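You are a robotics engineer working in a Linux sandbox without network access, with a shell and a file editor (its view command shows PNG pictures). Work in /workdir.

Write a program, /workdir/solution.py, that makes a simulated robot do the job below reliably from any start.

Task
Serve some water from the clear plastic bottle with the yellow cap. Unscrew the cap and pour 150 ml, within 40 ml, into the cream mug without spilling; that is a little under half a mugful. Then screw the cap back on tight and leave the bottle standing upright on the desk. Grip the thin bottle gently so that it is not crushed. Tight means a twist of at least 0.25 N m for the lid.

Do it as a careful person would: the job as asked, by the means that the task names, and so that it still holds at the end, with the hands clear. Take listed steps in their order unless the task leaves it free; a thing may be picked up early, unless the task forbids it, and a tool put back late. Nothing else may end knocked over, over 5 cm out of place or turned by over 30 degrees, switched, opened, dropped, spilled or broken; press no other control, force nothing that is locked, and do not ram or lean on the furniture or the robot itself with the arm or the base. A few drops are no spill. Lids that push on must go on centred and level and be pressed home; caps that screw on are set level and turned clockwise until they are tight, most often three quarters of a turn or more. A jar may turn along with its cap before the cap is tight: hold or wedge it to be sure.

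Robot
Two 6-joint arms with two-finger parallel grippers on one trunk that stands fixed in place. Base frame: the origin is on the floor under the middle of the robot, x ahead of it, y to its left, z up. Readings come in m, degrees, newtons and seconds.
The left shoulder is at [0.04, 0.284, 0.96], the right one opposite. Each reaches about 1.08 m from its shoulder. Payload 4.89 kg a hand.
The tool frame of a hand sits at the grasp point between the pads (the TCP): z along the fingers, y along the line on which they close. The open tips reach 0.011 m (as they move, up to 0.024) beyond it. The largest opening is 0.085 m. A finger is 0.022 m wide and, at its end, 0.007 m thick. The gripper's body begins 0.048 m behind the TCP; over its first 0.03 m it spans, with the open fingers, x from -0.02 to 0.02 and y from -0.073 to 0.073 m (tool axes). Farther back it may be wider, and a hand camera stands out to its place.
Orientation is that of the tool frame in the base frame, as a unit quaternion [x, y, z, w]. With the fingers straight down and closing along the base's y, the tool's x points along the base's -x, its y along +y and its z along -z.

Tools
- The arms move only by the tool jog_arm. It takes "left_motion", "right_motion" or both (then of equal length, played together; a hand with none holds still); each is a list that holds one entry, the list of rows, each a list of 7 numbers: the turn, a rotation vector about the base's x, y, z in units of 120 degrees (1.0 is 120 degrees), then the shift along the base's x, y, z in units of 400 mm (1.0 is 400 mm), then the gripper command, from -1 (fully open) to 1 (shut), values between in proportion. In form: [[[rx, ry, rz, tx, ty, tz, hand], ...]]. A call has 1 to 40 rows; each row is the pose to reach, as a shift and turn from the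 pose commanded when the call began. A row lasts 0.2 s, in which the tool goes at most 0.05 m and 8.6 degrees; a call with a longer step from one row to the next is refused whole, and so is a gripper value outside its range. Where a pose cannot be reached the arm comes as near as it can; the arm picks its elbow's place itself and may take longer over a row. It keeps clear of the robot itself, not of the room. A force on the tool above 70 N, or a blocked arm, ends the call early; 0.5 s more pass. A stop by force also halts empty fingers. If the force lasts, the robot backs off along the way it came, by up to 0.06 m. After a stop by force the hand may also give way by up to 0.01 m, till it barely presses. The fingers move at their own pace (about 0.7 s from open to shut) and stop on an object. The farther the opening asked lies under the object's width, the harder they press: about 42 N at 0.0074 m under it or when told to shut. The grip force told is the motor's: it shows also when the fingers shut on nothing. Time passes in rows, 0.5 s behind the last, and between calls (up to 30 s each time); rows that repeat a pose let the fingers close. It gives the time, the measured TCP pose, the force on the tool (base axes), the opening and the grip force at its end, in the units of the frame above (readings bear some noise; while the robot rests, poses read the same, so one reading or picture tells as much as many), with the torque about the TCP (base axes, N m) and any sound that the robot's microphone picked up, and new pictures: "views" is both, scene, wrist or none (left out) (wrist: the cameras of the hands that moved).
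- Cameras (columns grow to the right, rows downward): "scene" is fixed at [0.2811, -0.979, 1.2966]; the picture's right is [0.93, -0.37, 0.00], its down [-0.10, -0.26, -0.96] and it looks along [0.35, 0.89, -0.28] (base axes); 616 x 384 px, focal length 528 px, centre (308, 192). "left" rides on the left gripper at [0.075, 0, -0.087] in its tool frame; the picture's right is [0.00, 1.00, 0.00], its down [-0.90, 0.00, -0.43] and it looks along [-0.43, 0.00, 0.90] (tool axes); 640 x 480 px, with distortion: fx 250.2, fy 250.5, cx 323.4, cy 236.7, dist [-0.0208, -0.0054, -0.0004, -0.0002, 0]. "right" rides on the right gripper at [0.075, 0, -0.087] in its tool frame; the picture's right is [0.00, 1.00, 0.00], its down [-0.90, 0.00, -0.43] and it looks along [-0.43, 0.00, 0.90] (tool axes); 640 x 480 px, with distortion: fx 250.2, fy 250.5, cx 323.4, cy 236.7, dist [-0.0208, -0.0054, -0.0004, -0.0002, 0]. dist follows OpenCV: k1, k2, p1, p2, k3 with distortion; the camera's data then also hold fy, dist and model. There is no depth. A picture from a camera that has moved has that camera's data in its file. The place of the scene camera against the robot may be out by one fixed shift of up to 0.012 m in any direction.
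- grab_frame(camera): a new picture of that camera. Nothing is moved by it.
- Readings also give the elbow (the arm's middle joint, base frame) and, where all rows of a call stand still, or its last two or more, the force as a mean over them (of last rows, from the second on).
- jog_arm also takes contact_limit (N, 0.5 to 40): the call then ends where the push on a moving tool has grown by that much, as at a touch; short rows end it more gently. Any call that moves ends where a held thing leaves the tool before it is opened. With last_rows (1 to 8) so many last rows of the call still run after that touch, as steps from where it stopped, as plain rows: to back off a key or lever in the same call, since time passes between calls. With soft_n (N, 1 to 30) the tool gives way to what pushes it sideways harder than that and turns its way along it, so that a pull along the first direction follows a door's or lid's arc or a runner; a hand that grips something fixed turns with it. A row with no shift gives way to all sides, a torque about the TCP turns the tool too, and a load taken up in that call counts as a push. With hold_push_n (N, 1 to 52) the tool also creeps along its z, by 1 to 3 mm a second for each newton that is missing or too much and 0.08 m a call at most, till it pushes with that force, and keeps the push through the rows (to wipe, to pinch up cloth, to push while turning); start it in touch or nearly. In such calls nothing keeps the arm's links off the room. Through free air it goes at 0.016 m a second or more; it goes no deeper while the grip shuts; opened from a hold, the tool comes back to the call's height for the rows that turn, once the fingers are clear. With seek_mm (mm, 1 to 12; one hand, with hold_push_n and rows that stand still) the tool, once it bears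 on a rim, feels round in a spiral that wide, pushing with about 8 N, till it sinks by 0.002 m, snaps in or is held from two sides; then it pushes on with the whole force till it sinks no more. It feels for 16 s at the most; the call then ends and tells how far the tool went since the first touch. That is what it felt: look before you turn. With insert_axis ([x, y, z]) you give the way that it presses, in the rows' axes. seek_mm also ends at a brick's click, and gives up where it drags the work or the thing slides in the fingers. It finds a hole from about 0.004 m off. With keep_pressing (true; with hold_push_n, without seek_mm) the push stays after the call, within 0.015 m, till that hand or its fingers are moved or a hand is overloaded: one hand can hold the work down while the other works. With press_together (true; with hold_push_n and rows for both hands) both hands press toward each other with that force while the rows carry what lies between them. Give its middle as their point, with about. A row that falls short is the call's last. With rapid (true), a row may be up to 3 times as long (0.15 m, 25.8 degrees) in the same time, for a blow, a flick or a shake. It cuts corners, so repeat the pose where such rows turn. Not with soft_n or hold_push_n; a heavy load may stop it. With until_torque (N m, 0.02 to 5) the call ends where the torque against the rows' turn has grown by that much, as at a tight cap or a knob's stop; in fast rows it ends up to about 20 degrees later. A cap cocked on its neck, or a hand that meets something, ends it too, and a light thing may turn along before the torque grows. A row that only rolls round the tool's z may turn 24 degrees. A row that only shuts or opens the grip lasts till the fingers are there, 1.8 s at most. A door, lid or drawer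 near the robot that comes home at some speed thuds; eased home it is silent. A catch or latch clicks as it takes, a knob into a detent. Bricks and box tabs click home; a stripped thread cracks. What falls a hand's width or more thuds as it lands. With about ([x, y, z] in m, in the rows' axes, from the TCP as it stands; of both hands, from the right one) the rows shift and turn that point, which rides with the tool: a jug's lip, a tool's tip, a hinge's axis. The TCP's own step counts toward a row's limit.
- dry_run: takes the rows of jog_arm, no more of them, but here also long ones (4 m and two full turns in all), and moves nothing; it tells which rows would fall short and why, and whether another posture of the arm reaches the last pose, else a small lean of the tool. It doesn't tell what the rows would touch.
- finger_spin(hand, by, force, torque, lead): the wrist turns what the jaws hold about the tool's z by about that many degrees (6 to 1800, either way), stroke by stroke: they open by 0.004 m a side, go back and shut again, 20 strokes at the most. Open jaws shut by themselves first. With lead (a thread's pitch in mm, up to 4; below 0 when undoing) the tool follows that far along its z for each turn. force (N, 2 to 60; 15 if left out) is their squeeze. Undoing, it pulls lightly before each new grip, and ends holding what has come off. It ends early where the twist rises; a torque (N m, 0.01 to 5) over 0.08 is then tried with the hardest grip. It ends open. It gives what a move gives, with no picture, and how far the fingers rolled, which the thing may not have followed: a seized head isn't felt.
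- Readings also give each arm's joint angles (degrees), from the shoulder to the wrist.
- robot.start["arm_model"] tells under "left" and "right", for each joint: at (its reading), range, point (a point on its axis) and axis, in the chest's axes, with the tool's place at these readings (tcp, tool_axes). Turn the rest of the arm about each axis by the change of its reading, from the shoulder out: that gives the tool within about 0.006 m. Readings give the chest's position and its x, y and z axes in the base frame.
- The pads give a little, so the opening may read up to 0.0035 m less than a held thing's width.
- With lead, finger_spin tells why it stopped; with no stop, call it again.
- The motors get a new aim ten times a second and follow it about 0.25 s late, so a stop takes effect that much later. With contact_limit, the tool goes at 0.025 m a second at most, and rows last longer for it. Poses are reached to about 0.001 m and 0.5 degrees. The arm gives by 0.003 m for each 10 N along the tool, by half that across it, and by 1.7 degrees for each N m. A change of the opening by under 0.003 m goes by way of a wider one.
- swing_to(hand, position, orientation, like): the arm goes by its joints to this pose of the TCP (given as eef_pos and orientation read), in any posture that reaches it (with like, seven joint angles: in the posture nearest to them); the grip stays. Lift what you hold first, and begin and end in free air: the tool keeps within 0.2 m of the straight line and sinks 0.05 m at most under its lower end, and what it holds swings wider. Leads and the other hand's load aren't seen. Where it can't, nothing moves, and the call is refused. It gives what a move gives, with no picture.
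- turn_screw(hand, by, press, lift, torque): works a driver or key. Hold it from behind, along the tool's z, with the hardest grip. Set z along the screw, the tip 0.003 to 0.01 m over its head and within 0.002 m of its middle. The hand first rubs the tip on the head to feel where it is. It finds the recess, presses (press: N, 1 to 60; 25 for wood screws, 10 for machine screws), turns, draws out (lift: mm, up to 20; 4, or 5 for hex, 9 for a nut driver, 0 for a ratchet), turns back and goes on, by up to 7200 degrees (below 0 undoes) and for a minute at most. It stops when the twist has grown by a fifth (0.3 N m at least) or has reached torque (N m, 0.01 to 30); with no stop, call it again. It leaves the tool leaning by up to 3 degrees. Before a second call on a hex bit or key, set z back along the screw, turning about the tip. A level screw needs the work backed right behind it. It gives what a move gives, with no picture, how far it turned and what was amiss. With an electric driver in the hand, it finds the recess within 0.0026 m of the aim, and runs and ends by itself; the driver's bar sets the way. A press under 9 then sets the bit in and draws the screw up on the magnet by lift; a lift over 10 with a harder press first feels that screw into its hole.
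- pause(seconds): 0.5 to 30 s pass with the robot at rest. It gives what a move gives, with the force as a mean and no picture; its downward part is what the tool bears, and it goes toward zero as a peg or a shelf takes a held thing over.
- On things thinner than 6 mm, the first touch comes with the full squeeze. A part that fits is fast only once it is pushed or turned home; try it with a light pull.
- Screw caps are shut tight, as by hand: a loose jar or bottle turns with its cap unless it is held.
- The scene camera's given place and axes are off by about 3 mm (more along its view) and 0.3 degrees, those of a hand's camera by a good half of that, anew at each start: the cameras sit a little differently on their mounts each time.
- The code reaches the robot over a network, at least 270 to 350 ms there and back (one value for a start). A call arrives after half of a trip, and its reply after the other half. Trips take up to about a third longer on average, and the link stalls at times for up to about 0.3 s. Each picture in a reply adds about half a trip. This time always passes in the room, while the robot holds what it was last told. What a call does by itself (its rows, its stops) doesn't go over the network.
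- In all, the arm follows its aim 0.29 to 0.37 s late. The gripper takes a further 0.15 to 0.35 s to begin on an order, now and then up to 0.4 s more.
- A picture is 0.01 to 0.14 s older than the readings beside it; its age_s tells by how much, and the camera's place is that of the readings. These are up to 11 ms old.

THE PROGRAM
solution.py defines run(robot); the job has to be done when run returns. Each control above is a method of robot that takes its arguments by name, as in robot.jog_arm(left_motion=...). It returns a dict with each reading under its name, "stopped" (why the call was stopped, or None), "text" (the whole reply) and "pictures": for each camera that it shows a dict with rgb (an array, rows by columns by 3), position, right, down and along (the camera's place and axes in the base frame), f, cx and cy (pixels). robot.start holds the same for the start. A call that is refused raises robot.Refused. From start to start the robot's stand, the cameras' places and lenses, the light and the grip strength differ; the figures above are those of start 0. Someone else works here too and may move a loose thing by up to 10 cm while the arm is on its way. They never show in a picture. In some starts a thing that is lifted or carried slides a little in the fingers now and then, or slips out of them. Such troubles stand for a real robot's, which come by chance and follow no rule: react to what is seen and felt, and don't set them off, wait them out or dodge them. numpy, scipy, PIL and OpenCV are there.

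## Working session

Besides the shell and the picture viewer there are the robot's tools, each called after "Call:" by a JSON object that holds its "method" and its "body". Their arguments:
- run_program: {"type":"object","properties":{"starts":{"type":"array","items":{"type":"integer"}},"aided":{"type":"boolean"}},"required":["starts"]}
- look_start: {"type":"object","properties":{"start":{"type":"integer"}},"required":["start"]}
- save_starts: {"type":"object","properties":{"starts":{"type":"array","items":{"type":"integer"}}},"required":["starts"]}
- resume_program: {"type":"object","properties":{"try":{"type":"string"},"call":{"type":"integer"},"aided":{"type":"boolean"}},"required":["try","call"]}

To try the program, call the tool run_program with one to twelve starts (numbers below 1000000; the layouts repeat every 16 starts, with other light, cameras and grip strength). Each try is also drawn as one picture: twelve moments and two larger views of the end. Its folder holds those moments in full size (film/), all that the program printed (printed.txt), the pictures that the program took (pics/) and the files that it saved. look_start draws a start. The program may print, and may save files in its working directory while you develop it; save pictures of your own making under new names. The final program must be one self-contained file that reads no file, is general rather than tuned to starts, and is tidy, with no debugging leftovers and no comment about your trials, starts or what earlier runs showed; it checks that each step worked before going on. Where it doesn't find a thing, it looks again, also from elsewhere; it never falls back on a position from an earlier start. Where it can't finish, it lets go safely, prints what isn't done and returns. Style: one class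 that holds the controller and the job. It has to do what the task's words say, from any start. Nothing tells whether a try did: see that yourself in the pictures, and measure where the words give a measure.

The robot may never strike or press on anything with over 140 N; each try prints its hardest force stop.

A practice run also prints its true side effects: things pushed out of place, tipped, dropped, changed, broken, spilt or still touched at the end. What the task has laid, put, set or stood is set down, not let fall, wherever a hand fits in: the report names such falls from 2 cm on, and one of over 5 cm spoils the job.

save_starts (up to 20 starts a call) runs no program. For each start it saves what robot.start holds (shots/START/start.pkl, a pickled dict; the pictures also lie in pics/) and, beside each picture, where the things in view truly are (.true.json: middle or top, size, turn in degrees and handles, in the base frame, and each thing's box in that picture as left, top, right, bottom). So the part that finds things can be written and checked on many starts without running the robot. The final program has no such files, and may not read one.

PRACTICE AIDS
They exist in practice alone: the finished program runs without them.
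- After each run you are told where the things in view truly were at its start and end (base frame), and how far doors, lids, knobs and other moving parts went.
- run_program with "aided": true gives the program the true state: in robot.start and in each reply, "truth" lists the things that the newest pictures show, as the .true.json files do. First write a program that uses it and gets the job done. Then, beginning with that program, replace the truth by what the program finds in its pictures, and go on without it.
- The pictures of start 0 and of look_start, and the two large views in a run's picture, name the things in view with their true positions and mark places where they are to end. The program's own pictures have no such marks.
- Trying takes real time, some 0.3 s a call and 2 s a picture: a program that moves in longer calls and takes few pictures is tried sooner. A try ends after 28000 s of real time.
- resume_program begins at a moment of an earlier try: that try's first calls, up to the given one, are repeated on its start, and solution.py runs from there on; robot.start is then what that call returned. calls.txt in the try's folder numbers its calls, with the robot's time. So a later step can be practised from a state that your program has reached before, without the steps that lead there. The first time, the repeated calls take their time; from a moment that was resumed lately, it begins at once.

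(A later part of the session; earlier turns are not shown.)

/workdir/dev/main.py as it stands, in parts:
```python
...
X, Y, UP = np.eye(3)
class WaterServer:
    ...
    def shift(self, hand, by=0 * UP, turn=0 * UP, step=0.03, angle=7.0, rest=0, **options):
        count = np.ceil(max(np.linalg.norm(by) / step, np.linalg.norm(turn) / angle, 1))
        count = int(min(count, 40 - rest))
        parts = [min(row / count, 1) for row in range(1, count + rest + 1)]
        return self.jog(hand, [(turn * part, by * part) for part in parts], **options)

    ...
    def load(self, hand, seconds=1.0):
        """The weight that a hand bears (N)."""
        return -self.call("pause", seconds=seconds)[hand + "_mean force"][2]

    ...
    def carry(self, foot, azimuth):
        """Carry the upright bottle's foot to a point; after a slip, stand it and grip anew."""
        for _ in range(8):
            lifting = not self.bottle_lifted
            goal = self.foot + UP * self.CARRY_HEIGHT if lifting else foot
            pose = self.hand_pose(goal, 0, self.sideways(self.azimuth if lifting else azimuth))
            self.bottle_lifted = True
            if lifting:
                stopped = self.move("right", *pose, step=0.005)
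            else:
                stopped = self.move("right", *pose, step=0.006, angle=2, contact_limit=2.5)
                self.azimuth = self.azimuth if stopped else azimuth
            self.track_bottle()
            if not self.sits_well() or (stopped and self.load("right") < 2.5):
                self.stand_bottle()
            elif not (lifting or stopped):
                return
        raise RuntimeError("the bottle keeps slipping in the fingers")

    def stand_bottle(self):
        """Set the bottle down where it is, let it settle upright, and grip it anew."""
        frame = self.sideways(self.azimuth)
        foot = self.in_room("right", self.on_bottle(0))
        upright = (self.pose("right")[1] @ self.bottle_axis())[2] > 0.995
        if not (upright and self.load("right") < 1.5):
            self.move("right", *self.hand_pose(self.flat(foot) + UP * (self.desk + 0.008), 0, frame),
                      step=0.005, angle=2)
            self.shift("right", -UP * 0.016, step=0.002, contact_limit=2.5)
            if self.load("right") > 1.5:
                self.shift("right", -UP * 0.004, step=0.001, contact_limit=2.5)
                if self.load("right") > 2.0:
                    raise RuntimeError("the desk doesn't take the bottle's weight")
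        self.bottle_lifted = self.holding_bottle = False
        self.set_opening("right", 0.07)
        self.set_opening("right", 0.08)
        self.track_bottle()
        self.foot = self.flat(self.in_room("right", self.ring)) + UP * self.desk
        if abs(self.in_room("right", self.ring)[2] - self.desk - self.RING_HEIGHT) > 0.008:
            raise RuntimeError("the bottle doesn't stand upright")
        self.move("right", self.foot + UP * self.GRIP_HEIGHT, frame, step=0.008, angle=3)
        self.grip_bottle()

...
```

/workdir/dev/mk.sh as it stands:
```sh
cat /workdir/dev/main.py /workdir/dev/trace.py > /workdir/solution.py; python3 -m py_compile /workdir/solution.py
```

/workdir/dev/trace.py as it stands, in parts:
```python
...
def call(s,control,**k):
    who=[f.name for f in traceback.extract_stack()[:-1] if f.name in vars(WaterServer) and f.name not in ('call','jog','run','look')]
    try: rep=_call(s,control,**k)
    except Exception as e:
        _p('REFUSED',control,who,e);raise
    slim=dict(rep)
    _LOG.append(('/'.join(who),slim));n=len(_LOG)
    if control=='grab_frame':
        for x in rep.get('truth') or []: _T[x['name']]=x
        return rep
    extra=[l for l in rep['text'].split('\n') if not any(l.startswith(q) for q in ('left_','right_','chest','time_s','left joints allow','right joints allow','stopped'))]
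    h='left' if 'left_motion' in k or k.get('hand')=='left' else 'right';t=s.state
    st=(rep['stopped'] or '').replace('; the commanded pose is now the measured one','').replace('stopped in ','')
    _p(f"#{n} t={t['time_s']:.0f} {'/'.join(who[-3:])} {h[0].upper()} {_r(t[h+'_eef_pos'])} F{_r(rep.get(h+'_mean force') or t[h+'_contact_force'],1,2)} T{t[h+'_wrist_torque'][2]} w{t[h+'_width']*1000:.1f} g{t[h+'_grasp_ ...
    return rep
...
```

Call:
{"method": "run_program", "body": {"starts": [0], "aided": true}}

```text
start 0: the program ran to its end; ended at 69 s after 40 calls; force stops 0; side effects: bottle is still touched; picture: runs/015_start0/film.png
truly, at the start (base frame, m): water bottle middle [0.8, 0.05, 0.856], turned 0.0 degrees; mug middle [0.74, 0.262, 0.797], turned -90.0 degrees; lid middle [0.8, 0.05, 0.96], turned 0.0 degrees
truly, at the end (base frame, m): water bottle middle [0.72, 0.09, 0.857], turned -1.0 degrees; mug middle [0.74, 0.262, 0.797], turned -90.0 degrees; lid middle [0.721, 0.089, 0.96], turned -1.0 degrees; tape dispenser middle [0.962, 0.087, 0.776], turned -90.0 degrees; tape spindle middle [0.972, 0.087, 0.787], turned 90.0 degrees; empty tape core middle [0.972, 0.083, 0.787], turned 100.0 degrees; tape end middle [0.927, -0.071, 0.756], slid to 0.0 (shut 0.0, open 0.09); clear tape roll middle [0.951, -0.072, 0.756], turned -90.0 degrees; network cable middle [1.111, 0.165, 0.745]
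truly, parts that move: tape end slides from 0 (shut) to 90 (open) mm: 0 at the start, 0 to 0 on the way, 0 at the end; cable flap turns from 0 (shut) to 100 (open) degrees: 27 at the start, 27 to 27 on the way, 27 at the end
Stopping: the desk doesn't take the bottle's weight.
Couldn't let go cleanly: the desk doesn't take the bottle's weight.
Not done: unscrew the cap, pour the water, screw the cap back on.
```

```bash
cd /workdir; d=$(ls -d runs/* | tail -1); cat $d/printed.txt; cut -c1-250 $d/dbg.txt | head -150
```

```text
Stopping: the desk doesn't take the bottle's weight.
Couldn't let go cleanly: the desk doesn't take the bottle's weight.
Not done: unscrew the cap, pour the water, screw the cap back on.
#1 t=3 watch/move/shift L [647.2, 128.3, 1167.4] F[0.4, 0.3, 0.8] T0.01 w85.2 g0.1 j16 rg0.1  
    @3 note_bottle [797.2, 50.5, 962.1] lid:[800.0, 50.0, 960.0] yaw 0.0 tilt 0
    @3 sight_mug [741.7, 280.5, 751.6] mug:[740.0, 262.0, 797.0] yaw -90.0 tilt 0
#4 t=9 take_bottle R [657.7, -46.9, 1004.1] F[0.3, 0.7, 0.9] T0.01 w85.2 g0.1 j-0  
    @6 note_bottle [798.9, 49.5, 959.9] lid:[800.0, 50.0, 960.0] yaw 0.0 tilt 0
    @6 sight_mug [742.4, 281.6, 749.4] mug:[740.0, 262.0, 797.0] yaw -90.0 tilt 0
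#7 t=14 take_bottle/move/shift R [659.0, -48.7, 862.0] F[0.2, 1.0, -0.3] T-0.03 w85.2 g0.1 j-0  
    @9 note_bottle [800.1, 49.5, 958.5] lid:[800.0, 50.0, 960.0] yaw 0.0 tilt 0
    @9 sight_mug [743.0, 282.2, 748.0] mug:[740.0, 262.0, 797.0] yaw -90.0 tilt 0
#10 t=18 take_bottle/move/shift R [711.9, -11.3, 860.5] F[0.0, -1.0, 0.5] T0.0 w85.2 g0.0 j0  
    @12 note_bottle [800.3, 49.4, 958.5] lid:[800.0, 50.0, 960.0] yaw 0.0 tilt 0
    @12 sight_mug [743.3, 282.2, 748.0] mug:[740.0, 262.0, 797.0] yaw -90.0 tilt 0
#13 t=23 take_bottle/move/shift R [746.6, 9.7, 859.8] F[0.2, -0.2, 0.2] T-0.01 w85.2 g0.0 j0  
    @15 note_bottle [800.3, 49.2, 958.4] lid:[800.0, 50.0, 960.0] yaw 0.0 tilt 0
    @15 sight_mug [743.3, 282.3, 747.9] mug:[740.0, 262.0, 797.0] yaw -90.0 tilt 0
#16 t=28 take_bottle/move/shift R [800.0, 51.0, 864.7] F[0.1, 0.1, -0.2] T0.01 w85.2 g0.0 j0  
#17 t=29 take_bottle/move/shift R [800.2, 48.6, 860.9] F[0.1, 0.9, 0.2] T-0.01 w85.2 g0.0 j0  
    @18 sight_ring [87.6, -0.5, -0.4] true mid [-4.9, -1.3, 0.6] wat:[800.0, 50.0, 856.0] yaw 0.0 tilt 0
#19 t=32 grip_bottle/set_opening/shift R [800.2, 48.6, 860.9] F[-0.08, -0.09, -0.1] T0.03 w68.5 g0.1 j0  
#20 t=34 squeeze/set_opening/shift R [800.0, 48.8, 861.1] F[-0.42, 0.35, 0.48] T0.0 w61.6 g13.0 j0  
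#21 t=35 squeeze/set_opening/shift R [800.0, 48.8, 861.1] F[-0.94, 1.03, 1.01] T0.03 w61.6 g13.7 j0  
    @22 sight_ring [87.3, 1.2, 2.4] true mid [-4.1, 0.4, 0.9] wat:[801.0, 49.0, 857.0] yaw -1.0 tilt 0
    @22 working_spot [722.6, 89.1, 747.9]
#23 t=38 carry/move/shift R [800.8, 47.6, 888.3] F[-0.9, -0.5, -5.1] T0.0 w61.6 g13.1 j0  
    @24 sight_ring [87.8, 0.9, 2.4] true mid [-4.3, 0.4, 1.2] wat:[802.0, 48.0, 884.0] yaw -1.0 tilt 0
#25 t=42 carry/move/shift R [759.3, 69.2, 891.2] F[-0.4, -0.2, -6.0] T0.0 w61.6 g12.4 j0  
    @26 sight_ring [87.5, 1.0, 2.4] true mid [-4.2, -0.3, 1.0] wat:[760.0, 70.0, 887.0] yaw -1.0 tilt 0
#27 t=45 carry/move/shift R [719.9, 89.5, 889.2] F[-0.5, 0.4, -5.9] T0.0 w61.6 g12.5 j0  
    @28 sight_ring [87.4, 1.3, 2.5] true mid [-4.2, 0.2, 1.2] wat:[721.0, 90.0, 885.0] yaw -1.0 tilt 0
#29 t=48 stand_within_reach/stand_bottle/load R [720.0, 89.3, 889.0] F[0.15, 0.23, -5.15] T-0.03 w61.6 g12.9 j0  
#30 t=50 stand_bottle/move/shift R [719.2, 88.7, 870.5] F[-0.1, 0.0, -5.3] T0.0 w61.6 g12.6 j0  
#31 t=52 stand_within_reach/stand_bottle/shift R [719.6, 89.3, 861.0] F[0.9, 0.0, -2.4] T0.01 w61.6 g13.3 j0 STOP row 7 (right hand): the force on the tool changed by as much as was asked; the commanded pose now lies on the row's line, as far along a
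#32 t=54 stand_within_reach/stand_bottle/load R [719.5, 88.5, 861.2] F[0.17, 0.0, -4.59] T0.02 w61.6 g12.8 j0  
#33 t=56 stand_within_reach/stand_bottle/shift R [719.5, 88.6, 861.2] F[0.2, 0.1, -4.5] T0.02 w61.6 g12.8 j0 STOP row 3 (right hand): the force on the tool changed by as much as was asked; the commanded pose now lies on the row's line, as far along a
#34 t=58 stand_within_reach/stand_bottle/load R [719.5, 88.6, 861.3] F[0.09, 0.13, -4.7] T0.0 w61.6 g12.8 j0  
#35 t=59 let_go/stand_bottle/load R [719.6, 88.6, 861.3] F[0.08, 0.07, -4.7] T0.02 w61.6 g12.6 j0  
#36 t=61 stand_bottle/move/shift R [719.1, 89.7, 868.0] F[-0.1, 0.3, -4.6] T0.0 w61.6 g12.8 j0  
#37 t=63 let_go/stand_bottle/shift R [719.4, 90.1, 861.0] F[0.3, 0.4, -5.0] T0.04 w61.6 g12.5 j0 STOP row 7 (right hand): the force on the tool changed by as much as was asked; the commanded pose now lies on the row's line, as far along as the tool g
#38 t=65 let_go/stand_bottle/load R [719.1, 89.0, 861.2] F[-0.04, 0.02, -4.58] T0.0 w61.6 g13.0 j0  
#39 t=66 let_go/stand_bottle/shift R [719.1, 89.1, 861.1] F[0.0, 0.5, -3.4] T0.0 w61.6 g13.0 j0 STOP row 4 (right hand): the force on the tool changed by as much as was asked; the commanded pose now lies on the row's line, as far along as the tool go
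#40 t=68 let_go/stand_bottle/load R [719.1, 89.1, 861.2] F[0.18, -0.24, -4.84] T0.02 w61.6 g13.2 j0  
```

```bash
cd /workdir && python3 - <<'EOF'
s=open('dev/main.py').read()
s=s.replace('''            if self.load("right") > 1.5:
                self.shift("right", -UP * 0.004, step=0.001, contact_limit=2.5)
                if self.load("right") > 2.0:
                    raise RuntimeError("the desk doesn't take the bottle's weight")
''','''            for _ in range(8):
                self.shift("right", -UP * 0.0007, rest=3)
                if self.state["right_mean force"][2] > -1.5:
                    break
            else:
                raise RuntimeError("the desk doesn't take the bottle's weight")
''')
open('dev/main.py','w').write(s)
t=open('dev/trace.py').read()
t=t.replace(".replace('stopped in ','')",".replace('stopped in ','').split('; the commanded')[0].replace('the force on the tool changed by as much as was asked','touch').replace(' (right hand)','').replace(' (left hand)','')")
open('dev/trace.py','w').write(t)
EOF
bash dev/mk.sh
```

```text
(no output)
```

Call:
{"method": "run_program", "body": {"starts": [0], "aided": true}}

```text
start 0: the program ran to its end; ended at 269 s after 137 calls; force stops 0; side effects: none; picture: runs/016_start0/film.png
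truly, at the start (base frame, m): water bottle middle [0.8, 0.05, 0.856], turned 0.0 degrees; mug middle [0.74, 0.262, 0.797], turned -90.0 degrees; lid middle [0.8, 0.05, 0.96], turned 0.0 degrees
truly, at the end (base frame, m): water bottle middle [0.713, 0.06, 0.856], turned -3.0 degrees; mug middle [0.74, 0.262, 0.797], turned -90.0 degrees; lid middle [0.713, 0.06, 0.96], turned 70.0 degrees; clear tape roll middle [0.951, -0.072, 0.756], turned -90.0 degrees; tape dispenser middle [0.962, 0.087, 0.776], turned -90.0 degrees; empty tape core middle [0.972, 0.083, 0.787], turned 100.0 degrees; tape spindle middle [0.972, 0.087, 0.787], turned 90.0 degrees
truly, parts that move: tape end slides from 0 (shut) to 90 (open) mm: 0 at the start, 0 to 0 on the way, 0 at the end; cable flap turns from 0 (shut) to 100 (open) degrees: 27 at the start, 27 to 27 on the way, 27 at the end; front right aerial turns from 0 (shut) to -75 (open) degrees: -16.2 at the start, -16.2 to -16.2 on the way, -16.2 at the end; right aerial turns from 0 (shut) to -75 (open) degrees: -5.1 at the start, -5.1 to -5.1 on the way, -5.1 at the end; rear right aerial turns from 0 (shut) to 75 (open) degrees: 8.5 at the start, 8.5 to 8.5 on the way, 8.5 at the end
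Poured 149 ml.
Done.
```

```bash
cd /workdir; d=$(ls -d runs/* | tail -1); cut -c1-200 $d/dbg.txt | tail -n +33 | head -150
```

```text
#32 t=54 stand_within_reach/stand_bottle/shift R [710.7, 60.9, 860.3] F[-0.2, 0.6, -3.3] T0.02 w61.3 g18.2 j-0 STOP row 6: touch 
#33 t=56 stand_within_reach/stand_bottle/shift R [710.2, 61.3, 860.4] F[0.96, -0.22, -1.28] T-0.03 w61.3 g18.8 j-0  
#34 t=58 stand_bottle/set_opening/shift R [710.2, 61.3, 860.4] F[0.16, 0.04, -0.72] T0.0 w69.8 g0.0 j-0  
#35 t=60 stand_bottle/set_opening/shift R [710.2, 61.3, 860.3] F[0.2, 0.09, 0.07] T0.02 w79.7 g0.1 j-0  
    @36 sight_ring [88.5, 2.0, -0.3] true mid [-4.3, 0.7, 0.5] wat:[711.0, 61.0, 856.0] yaw -1.0 tilt 0
#37 t=62 stand_bottle/move/shift R [709.3, 59.2, 860.5] F[0.4, 0.6, 0.3] T0.0 w79.7 g0.0 j0  
#38 t=64 grip_bottle/set_opening/shift R [709.4, 59.1, 860.5] F[-0.02, -0.13, 0.25] T0.0 w68.3 g0.0 j0  
#39 t=67 squeeze/set_opening/shift R [709.7, 58.9, 860.6] F[-0.92, 0.49, 0.25] T-0.02 w61.1 g19.2 j0  
#40 t=69 squeeze/set_opening/shift R [709.7, 59.0, 860.6] F[-0.67, 0.6, 0.18] T0.03 w61.7 g14.4 j0  
    @41 sight_ring [87.8, 0.4, 3.9] true mid [-3.6, -0.3, 3.0] wat:[712.0, 61.0, 857.0] yaw -1.0 tilt 0
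#42 t=72 measure_cap/move/shift L [712.9, 62.1, 1028.2] F[-0.1, 0.7, -0.1] T0.0 w85.2 g0.0 j19 rg14.1  
#43 t=73 measure_cap/roll_left/shift L [713.6, 61.7, 1027.9] F[-0.9, 0.2, 0.0] T0.02 w85.2 g0.1 j12 rg14.0  
#45 t=78 measure_cap/roll_left/shift L [713.0, 60.8, 1027.9] F[0.1, -0.1, 0.5] T0.01 w85.2 g0.0 j-168 rg14.3  
    @46 measure_cap [713.2, 61.4, 958.4] foot [713.2, 60.9, 747.9] lid:[712.0, 61.0, 960.0] yaw -1.0 tilt 0
    @47 cap_gap 3.6 lid:[712.0, 61.0, 960.0] yaw -1.0 tilt 0 wat:[712.0, 61.0, 857.0] yaw -1.0 tilt 0
#48 t=81 unscrew/set_opening/shift L [713.0, 60.8, 1028.0] F[-0.09, -0.07, -0.09] T-0.01 w48.6 g0.1 j-168 rg13.9  
#49 t=83 grip_cap/move/shift L [713.9, 60.8, 973.4] F[-1.0, 0.3, 0.7] T-0.03 w48.6 g0.0 j-168 rg13.7  
#50 t=84 grip_cap/move/shift L [712.7, 62.3, 971.1] F[-0.2, -0.2, 0.4] T0.02 w48.6 g0.1 j-168 rg14.3  
#51 t=86 grip_cap/set_opening/shift L [712.4, 61.4, 971.4] F[-0.18, -1.82, 0.58] T-0.03 w31.0 g41.8 j-168 rg14.6  
    @52 sight_held_cap [-0.5, -2.7, 13.7] bias [0.0, 0.0, 0.0] true [-0.4, 0.4, 11.4] lid:[712.0, 61.0, 960.0] yaw -1.0 tilt 0
#53 t=91 unscrew/take_off_cap/shift L [712.5, 61.8, 971.8] F[0.0, -3.1, 2.6] T-0.03 w31.0 g42.0 j-135 rg14.3  
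#54 t=97 unscrew/take_off_cap/shift L [712.1, 61.7, 974.6] F[0.6, -1.2, 4.8] T0.0 w31.0 g41.9 j168 rg14.0  
#55 t=100 take_off_cap/cap_lifts/shift L [713.7, 62.2, 987.6] F[0.2, 0.2, -0.5] T-0.01 w31.0 g41.3 j168 rg14.4  
#56 t=102 unscrew/take_off_cap/shift L [712.8, 62.1, 1012.4] F[-0.5, -0.7, 0.0] T-0.02 w31.0 g42.4 j168 rg13.8  
    @57 sight_held_cap [0.2, -2.0, 11.7] bias [-1.3, -2.7, 0.8] true [0.2, 0.0, 11.4] lid:[713.0, 62.0, 1001.0] yaw -25.0 tilt 0
#58 t=106 pour/roll_left/shift L [712.9, 61.7, 1013.1] F[0.1, 0.5, -0.6] T0.01 w31.0 g41.9 j20 rg13.5  
#59 t=108 pass_mug/move/shift L [662.9, 282.6, 1027.4] F[-0.2, 0.3, -0.7] T0.02 w31.0 g42.0 j0 rg13.7  
#60 t=111 pass_mug/move/shift L [723.8, 455.0, 1028.0] F[0.2, -0.2, 1.0] T0.0 w31.0 g41.6 j-15 rg14.3  
    @61 sight_held_cap [-0.2, -0.7, 12.1] bias [-1.3, -2.7, 0.8] true [-0.2, -0.0, 11.0] lid:[724.0, 455.0, 1017.0] yaw -175.0 tilt 1
    @62 sight_mug [740.4, 277.2, 747.9] mug:[740.0, 262.0, 797.0] yaw -90.0 tilt 0
    @63 sight_ring [88.3, 0.4, 3.4] true mid [-3.6, -0.3, 3.0] wat:[712.0, 61.0, 857.0] yaw -1.0 tilt 0
#64 t=115 carry/move/shift R [708.7, 59.7, 889.5] F[0.1, 0.7, -4.5] T0.0 w61.7 g14.5 j0  
    @65 sight_ring [88.5, 1.0, 3.6] true mid [-3.5, 0.3, 2.7] wat:[711.0, 61.0, 886.0] yaw -1.0 tilt 0
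#66 t=120 carry/move/shift R [779.8, 88.9, 904.3] F[0.7, -0.3, -4.9] T-0.02 w61.7 g13.9 j-1  
    @67 sight_ring [88.7, 0.6, 3.2] true mid [-4.3, -0.2, 3.0] wat:[782.0, 91.0, 900.0] yaw 5.0 tilt 1
#68 t=125 carry/move/shift R [832.6, 140.4, 917.4] F[-0.9, -0.9, -5.4] T-0.03 w61.7 g13.8 j-0  
    @69 sight_ring [88.2, 0.9, 3.3] true mid [-4.4, 0.7, 2.8] wat:[835.0, 142.0, 913.0] yaw 12.0 tilt 0
#70 t=129 carry/move/shift R [848.1, 197.1, 931.7] F[-0.6, 0.5, -5.4] T-0.01 w61.7 g14.2 j-1  
    @71 sight_ring [88.6, 1.1, 3.6] true mid [-3.7, 0.5, 2.7] wat:[850.0, 199.0, 928.0] yaw 19.0 tilt 1
    @72 sight_mug [740.4, 277.2, 747.9] mug:[740.0, 262.0, 797.0] yaw -90.0 tilt 0
#73 t=134 pour/ready_to_pour/tilt_to R [849.6, 196.2, 925.2] F[-0.4, -1.4, -5.7] T0.0 w61.7 g14.7 j-28  
    @74 sight_ring [88.1, 0.7, 3.3] true mid [-4.8, 0.0, 2.6] wat:[853.0, 197.0, 921.0] yaw 22.0 tilt 28
    @75 sight_mug [740.4, 277.4, 747.9] mug:[740.0, 262.0, 797.0] yaw -90.0 tilt 0
#76 t=139 pour/ready_to_pour/tilt_to R [826.4, 211.4, 895.2] F[-0.5, -0.2, -4.5] T-0.02 w61.7 g14.8 j-55  
    @77 sight_ring [88.4, 1.3, 4.7] true mid [-4.0, 0.1, 3.2] wat:[831.0, 212.0, 893.0] yaw 32.0 tilt 55
    @78 sight_mug [740.6, 277.3, 747.9] mug:[740.0, 262.0, 797.0] yaw -90.0 tilt 0
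#79 t=145 pour/load R [826.3, 211.5, 895.4] F[0.04, 0.09, -4.75] T0.0 w61.7 g14.6 j-55  
#80 t=150 pour/tilt_to R [822.2, 216.1, 869.0] F[-0.6, -0.1, -4.5] T0.03 w61.7 g14.6 j-82  
    @81 sight_ring [87.7, 0.5, 3.8] true mid [-4.1, -0.4, 2.6] wat:[827.0, 216.0, 868.0] yaw 50.0 tilt 82
#82 t=153 pour/served/load R [822.2, 216.1, 869.0] F[-0.11, -0.1, -3.73] T-0.01 w61.7 g14.6 j-82  
#83 t=156 pour/served/load R [822.2, 216.1, 869.0] F[-0.01, 0.02, -3.45] T0.0 w61.7 g14.8 j-82  
#84 t=159 pour/served/load R [822.2, 216.1, 869.0] F[-0.07, 0.11, -3.43] T-0.01 w61.7 g14.2 j-82  
    @84 served 135 ml at tilt 81.3 full 4.75
#85 t=160 pour/tilt_to R [821.2, 215.8, 869.6] F[-0.8, -0.4, -3.1] T0.0 w61.7 g14.8 j-82  
    @86 sight_ring [87.7, 0.5, 3.8] true mid [-3.9, -0.1, 2.9] wat:[826.0, 216.0, 869.0] yaw 50.0 tilt 82
#87 t=164 pour/served/load R [821.3, 215.8, 869.6] F[0.25, -0.01, -3.3] T0.0 w61.7 g14.2 j-82  
#88 t=167 pour/served/load R [821.3, 215.8, 869.6] F[-0.18, -0.03, -3.34] T0.01 w61.7 g14.7 j-82  
    @88 served 144 ml at tilt 81.8 full 4.75
#89 t=169 pour/tilt_to R [827.4, 213.2, 895.3] F[0.0, 0.6, -2.6] T0.02 w61.7 g14.2 j-55  
    @90 sight_ring [88.3, 1.0, 4.7] true mid [-4.0, 0.0, 3.3] wat:[832.0, 214.0, 893.0] yaw 32.0 tilt 55
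#91 t=175 pour/load R [827.3, 213.4, 895.4] F[0.07, -0.2, -3.29] T-0.02 w61.7 g13.8 j-55  
#92 t=179 pour/right_bottle/tilt_to R [849.3, 195.2, 931.1] F[0.1, 0.6, -3.7] T0.02 w61.4 g14.4 j-0  
    @93 sight_ring [88.7, 1.0, 3.5] true mid [-4.1, 0.3, 2.4] wat:[851.0, 197.0, 927.0] yaw 19.0 tilt 1
#94 t=183 carry/move/shift R [833.0, 139.9, 916.9] F[-0.2, 0.3, -2.9] T-0.04 w61.4 g13.9 j-1  
    @95 sight_ring [88.6, 1.0, 3.1] true mid [-3.9, 0.1, 2.9] wat:[835.0, 142.0, 913.0] yaw 12.0 tilt 1
#96 t=188 carry/move/shift R [778.3, 88.7, 903.8] F[1.2, -0.4, -3.5] T0.04 w61.4 g13.8 j-0  
    @97 sight_ring [88.2, 0.8, 3.7] true mid [-4.8, 0.1, 3.6] wat:[781.0, 91.0, 899.0] yaw 6.0 tilt 0
#98 t=193 carry/move/shift R [709.4, 59.5, 889.7] F[0.2, 0.0, -3.1] T0.0 w61.4 g14.2 j-0  
    @99 sight_ring [88.3, 1.0, 3.6] true mid [-3.7, 0.2, 3.0] wat:[712.0, 61.0, 886.0] yaw -1.0 tilt 0
#100 t=195 pour/stand_bottle/load R [709.4, 59.4, 889.6] F[0.01, -0.16, -3.38] T0.01 w61.4 g14.4 j-0  
#101 t=197 stand_bottle/move/shift R [710.8, 60.4, 869.4] F[-0.3, -0.4, -2.9] T0.02 w61.4 g13.8 j-0  
#102 t=200 pour/stand_bottle/shift R [709.2, 59.5, 860.9] F[0.2, -0.3, -2.4] T0.01 w61.4 g13.8 j-0 STOP row 7: touch 
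#103 t=202 pour/stand_bottle/shift R [709.3, 59.4, 860.8] F[0.05, -0.22, 0.88] T-0.03 w61.4 g14.1 j-0  
#104 t=204 stand_bottle/set_opening/shift R [709.2, 59.4, 860.8] F[0.16, -0.05, -0.72] T-0.02 w70.6 g0.1 j-0  
#105 t=206 stand_bottle/set_opening/shift R [709.2, 59.4, 860.9] F[-0.15, -0.11, 0.17] T0.02 w80.4 g0.0 j-0  
    @106 sight_ring [88.0, 2.0, 1.8] true mid [-4.9, 0.3, 3.2] wat:[712.0, 61.0, 856.0] yaw -1.0 tilt 0
#107 t=208 stand_bottle/move/shift R [712.3, 59.1, 859.5] F[-0.9, 0.8, 0.0] T0.01 w80.1 g0.0 j0  
#108 t=211 grip_bottle/set_opening/shift R [712.3, 59.2, 859.5] F[-0.15, -0.03, -0.01] T-0.04 w68.0 g0.0 j0  
#109 t=213 squeeze/set_opening/shift R [712.2, 59.3, 859.8] F[-0.24, 0.59, 0.58] T0.02 w61.3 g12.6 j0  
#110 t=214 squeeze/set_opening/shift R [712.1, 59.3, 859.8] F[-0.35, 0.32, 0.4] T-0.02 w61.3 g14.6 j0  
    @111 sight_ring [89.3, 0.8, 2.6] true mid [-2.8, -0.1, 1.1] wat:[713.0, 60.0, 857.0] yaw -2.0 tilt 0
#112 t=218 pass_mug/move/shift L [659.2, 277.3, 1027.8] F[-0.1, -0.2, -0.4] T-0.01 w31.0 g41.5 j1 rg15.3  
#113 t=220 pass_mug/move/shift L [717.5, 61.0, 1022.1] F[0.5, 0.3, 0.7] T-0.04 w31.0 g41.4 j18 rg15.4  
#114 t=222 pass_mug/move/shift L [714.3, 60.4, 1018.8] F[0.6, 0.2, 0.5] T0.0 w31.0 g42.0 j18 rg15.0  
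    @115 sight_held_cap [-0.0, -0.8, 12.0] bias [-1.3, -2.7, 0.8] true [0.3, -0.4, 11.8] lid:[714.0, 60.0, 1007.0] yaw -175.0 tilt 0
#116 t=225 catch_thread/roll_left/shift L [713.7, 60.4, 1017.2] F[-0.1, 0.7, -0.4] T0.01 w31.0 g41.8 j168 rg15.2  
    @117 sight_held_cap [0.4, -2.2, 11.3] bias [-1.3, -2.7, 0.8] true [-0.0, -0.7, 11.2] lid:[714.0, 61.0, 1006.0] yaw -25.0 tilt 0
#118 t=228 seat_cap/move/shift L [714.0, 61.5, 1002.7] F[-0.1, 0.9, 0.5] T0.0 w31.0 g41.8 j168 rg15.4  
    @119 sight_held_cap [0.1, -2.1, 11.8] bias [-1.3, -2.7, 0.8] true [-0.2, -0.5, 11.7] lid:[714.0, 62.0, 991.0] yaw -25.0 tilt 0
#120 t=230 seat_cap/move/shift L [713.8, 61.6, 994.9] F[0.9, 0.1, 0.0] T0.0 w31.0 g41.7 j168 rg15.0  
#121 t=232 catch_thread/seat_cap/shift L [713.1, 61.3, 980.9] F[-0.7, 0.3, 0.7] T-0.01 w31.0 g41.5 j168 rg15.8 STOP row 9: touch 
#122 t=238 catch_thread/seat_cap/shift L [713.1, 59.5, 974.4] F[-0.6, 0.5, 6.82] T0.0 w31.0 g41.4 j168 rg15.6 STOP row 4: it sank and bears again, or is held from two sides the left tool went since th
#123 t=242 screw_on/catch_thread/shift L [713.2, 59.5, 972.7] F[-0.9, -0.2, 3.9] T-0.01 w31.0 g42.0 j48 rg15.5  
#124 t=244 catch_thread/cap_lifts/shift L [713.1, 59.7, 972.7] F[0.7, -0.3, -1.4] T0.02 w31.0 g41.1 j48 rg15.3 STOP row 6: touch 
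#125 t=249 screw_on/tighten/shift L [713.2, 59.9, 971.3] F[0.5, 0.5, -0.3] T-0.22 w31.0 g42.0 j-83 rg15.1 STOP row 20: the torque grew by the amount asked 
#126 t=251 screw_on/tighten/shift L [713.3, 60.0, 971.3] F[0.02, -0.16, -2.21] T0.25 w31.0 g41.7 j-85 rg15.0  
#127 t=253 screw_on/tighten/shift L [713.3, 59.9, 971.3] F[-0.28, 0.18, -0.11] T0.29 w31.0 g42.2 j-90 rg15.2  
#128 t=254 screw_on/tighten/shift L [713.5, 59.8, 971.3] F[0.59, -0.45, -2.93] T0.42 w31.0 g42.0 j-94 rg15.1  
#129 t=256 screw_on/tighten/shift L [713.6, 59.8, 971.3] F[0.52, 0.03, -3.32] T0.38 w31.0 g42.1 j-96 rg15.1  
#130 t=258 screw_on/tighten/shift L [713.7, 59.9, 971.3] F[0.06, 0.34, -2.79] T0.47 w31.0 g41.3 j-98 rg15.0  
#131 t=260 screw_on/set_opening/shift L [713.7, 59.9, 972.2] F[0.06, 0.14, -0.35] T0.02 w48.2 g0.0 j-99 rg14.9  
#132 t=262 screw_on/shift L [712.0, 60.2, 1023.0] F[0.2, 0.1, 0.2] T0.0 w48.2 g0.0 j-99 rg15.0  
    @133 sight_ring [89.2, 0.8, 2.5] true mid [-2.6, 0.2, 1.1] wat:[713.0, 60.0, 857.0] yaw -3.0 tilt 0
    @134 cap_gap 3.4 lid:[713.0, 60.0, 960.0] yaw 70.0 tilt 0 wat:[713.0, 60.0, 857.0] yaw -3.0 tilt 0
#135 t=265 let_go/set_opening/shift R [712.0, 59.5, 859.7] F[0.08, 0.12, -0.07] T0.0 w84.6 g0.0 j0  
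#136 t=268 let_go/shift R [613.7, -8.7, 861.5] F[-0.7, 0.2, -0.2] T0.0 w84.6 g0.0 j0  
#137 t=269 let_go/shift L [711.9, 60.5, 1061.5] F[0.4, 0.0, -0.5] T0.03 w48.2 g0.0 j-99 rg0.0  
```

View /workdir/runs/016_start0/film.png

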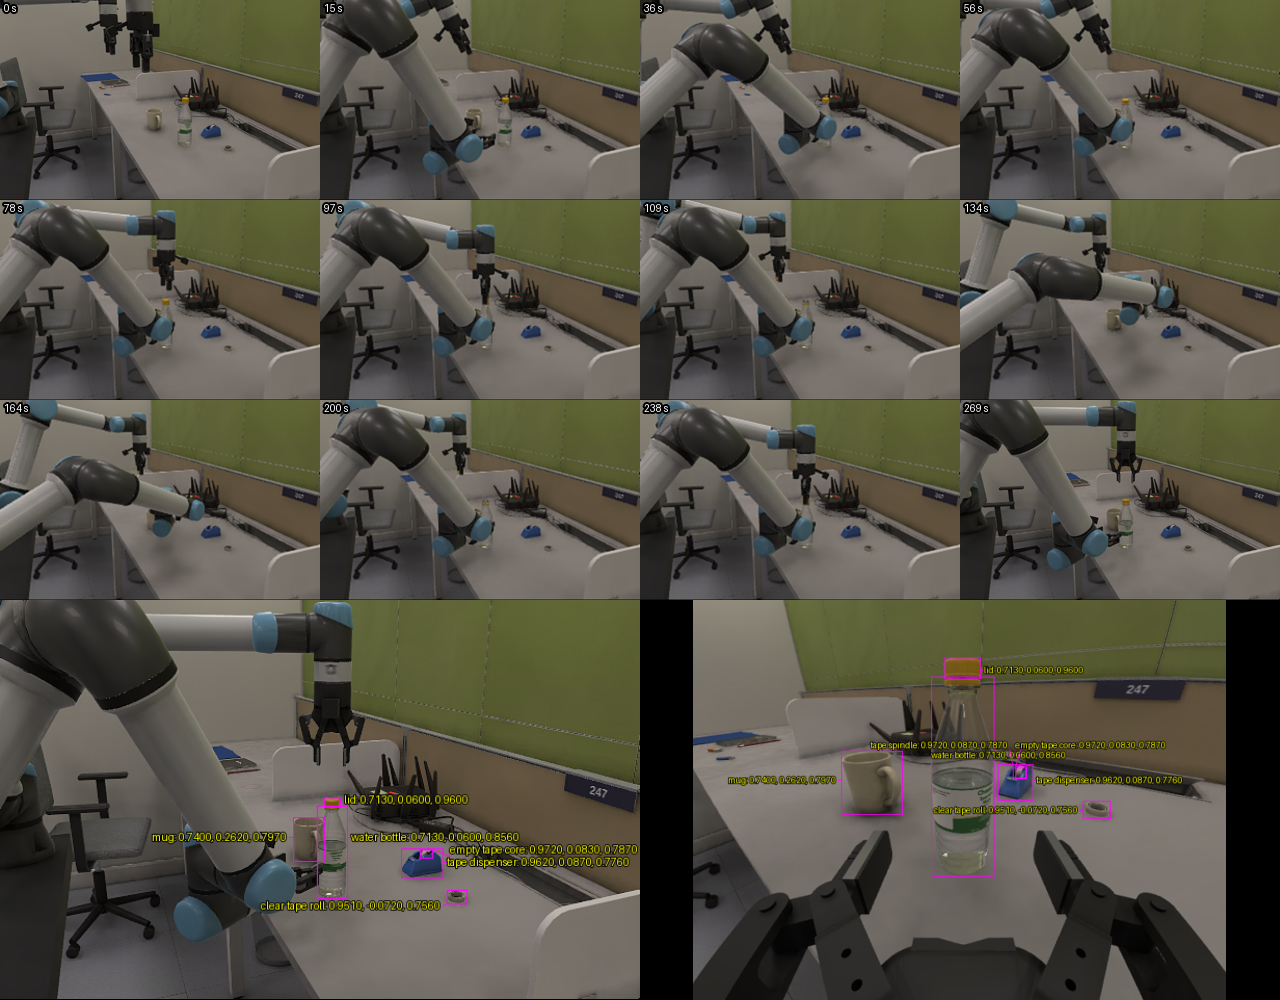

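Call:
{"method": "run_program", "body": {"starts": [1,2,4,5,6,7], "aided": true}}

```text
start 1: the program ran to its end; ended at 286 s after 149 calls; force stops 0; side effects: none; picture: runs/017_start1/film.png
truly, at the start (base frame, m): water bottle middle [0.8, 0.0, 0.856], turned 0.0 degrees; mug middle [0.74, 0.212, 0.797], turned -90.0 degrees; lid middle [0.8, 0.0, 0.96], turned 0.0 degrees
truly, at the end (base frame, m): water bottle middle [0.699, 0.021, 0.856], turned -10.0 degrees; mug middle [0.74, 0.212, 0.797], turned -90.0 degrees; lid middle [0.699, 0.021, 0.96], turned 59.0 degrees; clear tape roll middle [0.951, -0.122, 0.756], turned -90.0 degrees; empty tape core middle [0.972, 0.033, 0.787], turned 100.0 degrees; tape spindle middle [0.972, 0.037, 0.787], turned 90.0 degrees; tape dispenser middle [0.962, 0.037, 0.776], turned -90.0 degrees
truly, parts that move: tape end slides from 0 (shut) to 90 (open) mm: 0 at the start, 0 to 0 on the way, 0 at the end; cable flap turns from 0 (shut) to 100 (open) degrees: 27 at the start, 27 to 27 on the way, 27 at the end; front right aerial turns from 0 (shut) to -75 (open) degrees: -16.2 at the start, -16.2 to -16.2 on the way, -16.2 at the end; right aerial turns from 0 (shut) to -75 (open) degrees: -5.1 at the start, -5.1 to -5.1 on the way, -5.1 at the end; rear right aerial turns from 0 (shut) to 75 (open) degrees: 8.5 at the start, 8.5 to 8.5 on the way, 8.5 at the end
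Poured 162 ml.
Done.

start 2: the program ran to its end; ended at 271 s after 138 calls; force stops 0; side effects: none; picture: runs/017_start2/film.png
truly, at the start (base frame, m): water bottle middle [0.8, -0.05, 0.856], turned 0.0 degrees; mug middle [0.74, 0.162, 0.797], turned -90.0 degrees; lid middle [0.8, -0.05, 0.96], turned 0.0 degrees
truly, at the end (base frame, m): water bottle middle [0.679, -0.022, 0.856], turned -10.0 degrees; mug middle [0.74, 0.162, 0.797], turned -90.0 degrees; lid middle [0.679, -0.022, 0.96], turned 60.0 degrees; tape end middle [0.927, -0.171, 0.756], slid to 0.0 (shut 0.0, open 0.09); clear tape roll middle [0.951, -0.172, 0.756], turned -90.0 degrees; empty tape core middle [0.972, -0.016, 0.787], turned 100.0 degrees; tape spindle middle [0.972, -0.013, 0.787], turned 90.0 degrees; tape dispenser middle [0.962, -0.013, 0.776], turned -90.0 degrees
truly, parts that move: tape end slides from 0 (shut) to 90 (open) mm: 0 at the start, 0 to 0 on the way, 0 at the end; cable flap turns from 0 (shut) to 100 (open) degrees: 27 at the start, 27 to 27 on the way, 27 at the end; front right aerial turns from 0 (shut) to -75 (open) degrees: -16.2 at the start, -16.2 to -16.2 on the way, -16.2 at the end; right aerial turns from 0 (shut) to -75 (open) degrees: -5.1 at the start, -5.1 to -5.1 on the way, -5.1 at the end; rear right aerial turns from 0 (shut) to 75 (open) degrees: 8.5 at the start, 8.5 to 8.5 on the way, 8.5 at the end
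Poured 153 ml.
Done.

start 4: the program ran to its end; ended at 315 s after 164 calls; force stops 0; side effects: none; picture: runs/017_start4/film.png
truly, at the start (base frame, m): water bottle middle [0.8, 0.0, 0.856], turned 0.0 degrees; mug middle [0.74, 0.212, 0.797], turned -90.0 degrees; lid middle [0.8, 0.0, 0.96], turned 0.0 degrees
truly, at the end (base frame, m): water bottle middle [0.7, 0.024, 0.856], turned -10.0 degrees; mug middle [0.74, 0.212, 0.797], turned -90.0 degrees; lid middle [0.7, 0.024, 0.96], turned 64.0 degrees; clear tape roll middle [0.951, -0.122, 0.756], turned -90.0 degrees; tape dispenser middle [0.962, 0.037, 0.776], turned -90.0 degrees; empty tape core middle [0.972, 0.034, 0.787], turned 100.0 degrees; tape spindle middle [0.972, 0.037, 0.787], turned 90.0 degrees
truly, parts that move: tape end slides from 0 (shut) to 90 (open) mm: 0 at the start, 0 to 0 on the way, 0 at the end; cable flap turns from 0 (shut) to 100 (open) degrees: 27 at the start, 27 to 27 on the way, 27 at the end; front right aerial turns from 0 (shut) to -75 (open) degrees: -16.2 at the start, -16.2 to -16.2 on the way, -16.2 at the end; right aerial turns from 0 (shut) to -75 (open) degrees: -5.1 at the start, -5.1 to -5.1 on the way, -5.1 at the end; rear right aerial turns from 0 (shut) to 75 (open) degrees: 8.5 at the start, 8.5 to 8.5 on the way, 8.5 at the end
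Poured 152 ml.
Done.

start 5: the program ran to its end; ended at 267 s after 142 calls; force stops 0; side effects: none; picture: runs/017_start5/film.png
truly, at the start (base frame, m): water bottle middle [0.8, -0.05, 0.856], turned 0.0 degrees; mug middle [0.74, 0.162, 0.797], turned -90.0 degrees; lid middle [0.8, -0.05, 0.96], turned 0.0 degrees
truly, at the end (base frame, m): water bottle middle [0.69, 0.002, 0.856], turned -11.0 degrees; mug middle [0.74, 0.162, 0.797], turned -90.0 degrees; lid middle [0.69, 0.002, 0.96], turned 56.0 degrees; tape end middle [0.927, -0.171, 0.756], slid to 0.0 (shut 0.0, open 0.09); tape dispenser middle [0.962, -0.013, 0.776], turned -90.0 degrees; clear tape roll middle [0.951, -0.172, 0.756], turned -90.0 degrees; empty tape core middle [0.972, -0.016, 0.787], turned 100.0 degrees; tape spindle middle [0.972, -0.013, 0.787], turned 90.0 degrees
truly, parts that move: tape end slides from 0 (shut) to 90 (open) mm: 0 at the start, 0 to 0 on the way, 0 at the end; cable flap turns from 0 (shut) to 100 (open) degrees: 27 at the start, 27 to 27 on the way, 27 at the end; front right aerial turns from 0 (shut) to -75 (open) degrees: -16.2 at the start, -16.2 to -16.2 on the way, -16.2 at the end; right aerial turns from 0 (shut) to -75 (open) degrees: -5.1 at the start, -5.1 to -5.1 on the way, -5.1 at the end; rear right aerial turns from 0 (shut) to 75 (open) degrees: 8.5 at the start, 8.5 to 8.5 on the way, 8.5 at the end
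Poured 161 ml.
Done.

start 6: the program ran to its end; ended at 270 s after 142 calls; force stops 0; side effects: none; picture: runs/017_start6/film.png
truly, at the start (base frame, m): water bottle middle [0.8, 0.05, 0.856], turned 0.0 degrees; mug middle [0.74, 0.262, 0.797], turned -90.0 degrees; lid middle [0.8, 0.05, 0.96], turned 0.0 degrees
truly, at the end (base frame, m): water bottle middle [0.72, 0.071, 0.856], turned -10.0 degrees; mug middle [0.74, 0.262, 0.797], turned -90.0 degrees; lid middle [0.72, 0.071, 0.96], turned 67.0 degrees; tape end middle [0.927, -0.071, 0.756], slid to 0.0 (shut 0.0, open 0.09); clear tape roll middle [0.951, -0.072, 0.756], turned -90.0 degrees; empty tape core middle [0.972, 0.083, 0.787], turned 100.0 degrees; tape spindle middle [0.972, 0.087, 0.787], turned 90.0 degrees; tape dispenser middle [0.962, 0.087, 0.776], turned -90.0 degrees
truly, parts that move: tape end slides from 0 (shut) to 90 (open) mm: 0 at the start, 0 to 0 on the way, 0 at the end; cable flap turns from 0 (shut) to 100 (open) degrees: 27 at the start, 27 to 27 on the way, 27 at the end; front right aerial turns from 0 (shut) to -75 (open) degrees: -16.2 at the start, -16.2 to -16.2 on the way, -16.2 at the end; right aerial turns from 0 (shut) to -75 (open) degrees: -5.1 at the start, -5.1 to -5.1 on the way, -5.1 at the end; rear right aerial turns from 0 (shut) to 75 (open) degrees: 8.5 at the start, 8.5 to 8.5 on the way, 8.5 at the end
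Poured 191 ml.
Not done: screw the cap back on.

start 7: the program ran to its end; ended at 252 s after 135 calls; force stops 0; side effects: none; picture: runs/017_start7/film.png
truly, at the start (base frame, m): water bottle middle [0.8, 0.0, 0.856], turned 0.0 degrees; mug middle [0.74, 0.212, 0.797], turned -90.0 degrees; lid middle [0.8, 0.0, 0.96], turned 0.0 degrees
truly, at the end (base frame, m): water bottle middle [0.707, 0.039, 0.856], turned -10.0 degrees; mug middle [0.74, 0.212, 0.797], turned -90.0 degrees; lid middle [0.707, 0.039, 0.96], turned 65.0 degrees; tape end middle [0.927, -0.121, 0.756], slid to 0.0 (shut 0.0, open 0.09); clear tape roll middle [0.951, -0.122, 0.756], turned -90.0 degrees; tape dispenser middle [0.962, 0.037, 0.776], turned -90.0 degrees; empty tape core middle [0.972, 0.033, 0.787], turned 100.0 degrees; tape spindle middle [0.972, 0.037, 0.787], turned 90.0 degrees
truly, parts that move: tape end slides from 0 (shut) to 90 (open) mm: 0 at the start, 0 to 0 on the way, 0 at the end; cable flap turns from 0 (shut) to 100 (open) degrees: 27 at the start, 27 to 27 on the way, 27 at the end; front right aerial turns from 0 (shut) to -75 (open) degrees: -16.2 at the start, -16.2 to -16.2 on the way, -16.2 at the end; right aerial turns from 0 (shut) to -75 (open) degrees: -5.1 at the start, -5.1 to -5.1 on the way, -5.1 at the end; rear right aerial turns from 0 (shut) to 75 (open) degrees: 8.5 at the start, 8.5 to 8.5 on the way, 8.5 at the end
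Poured 138 ml.
Done.
```

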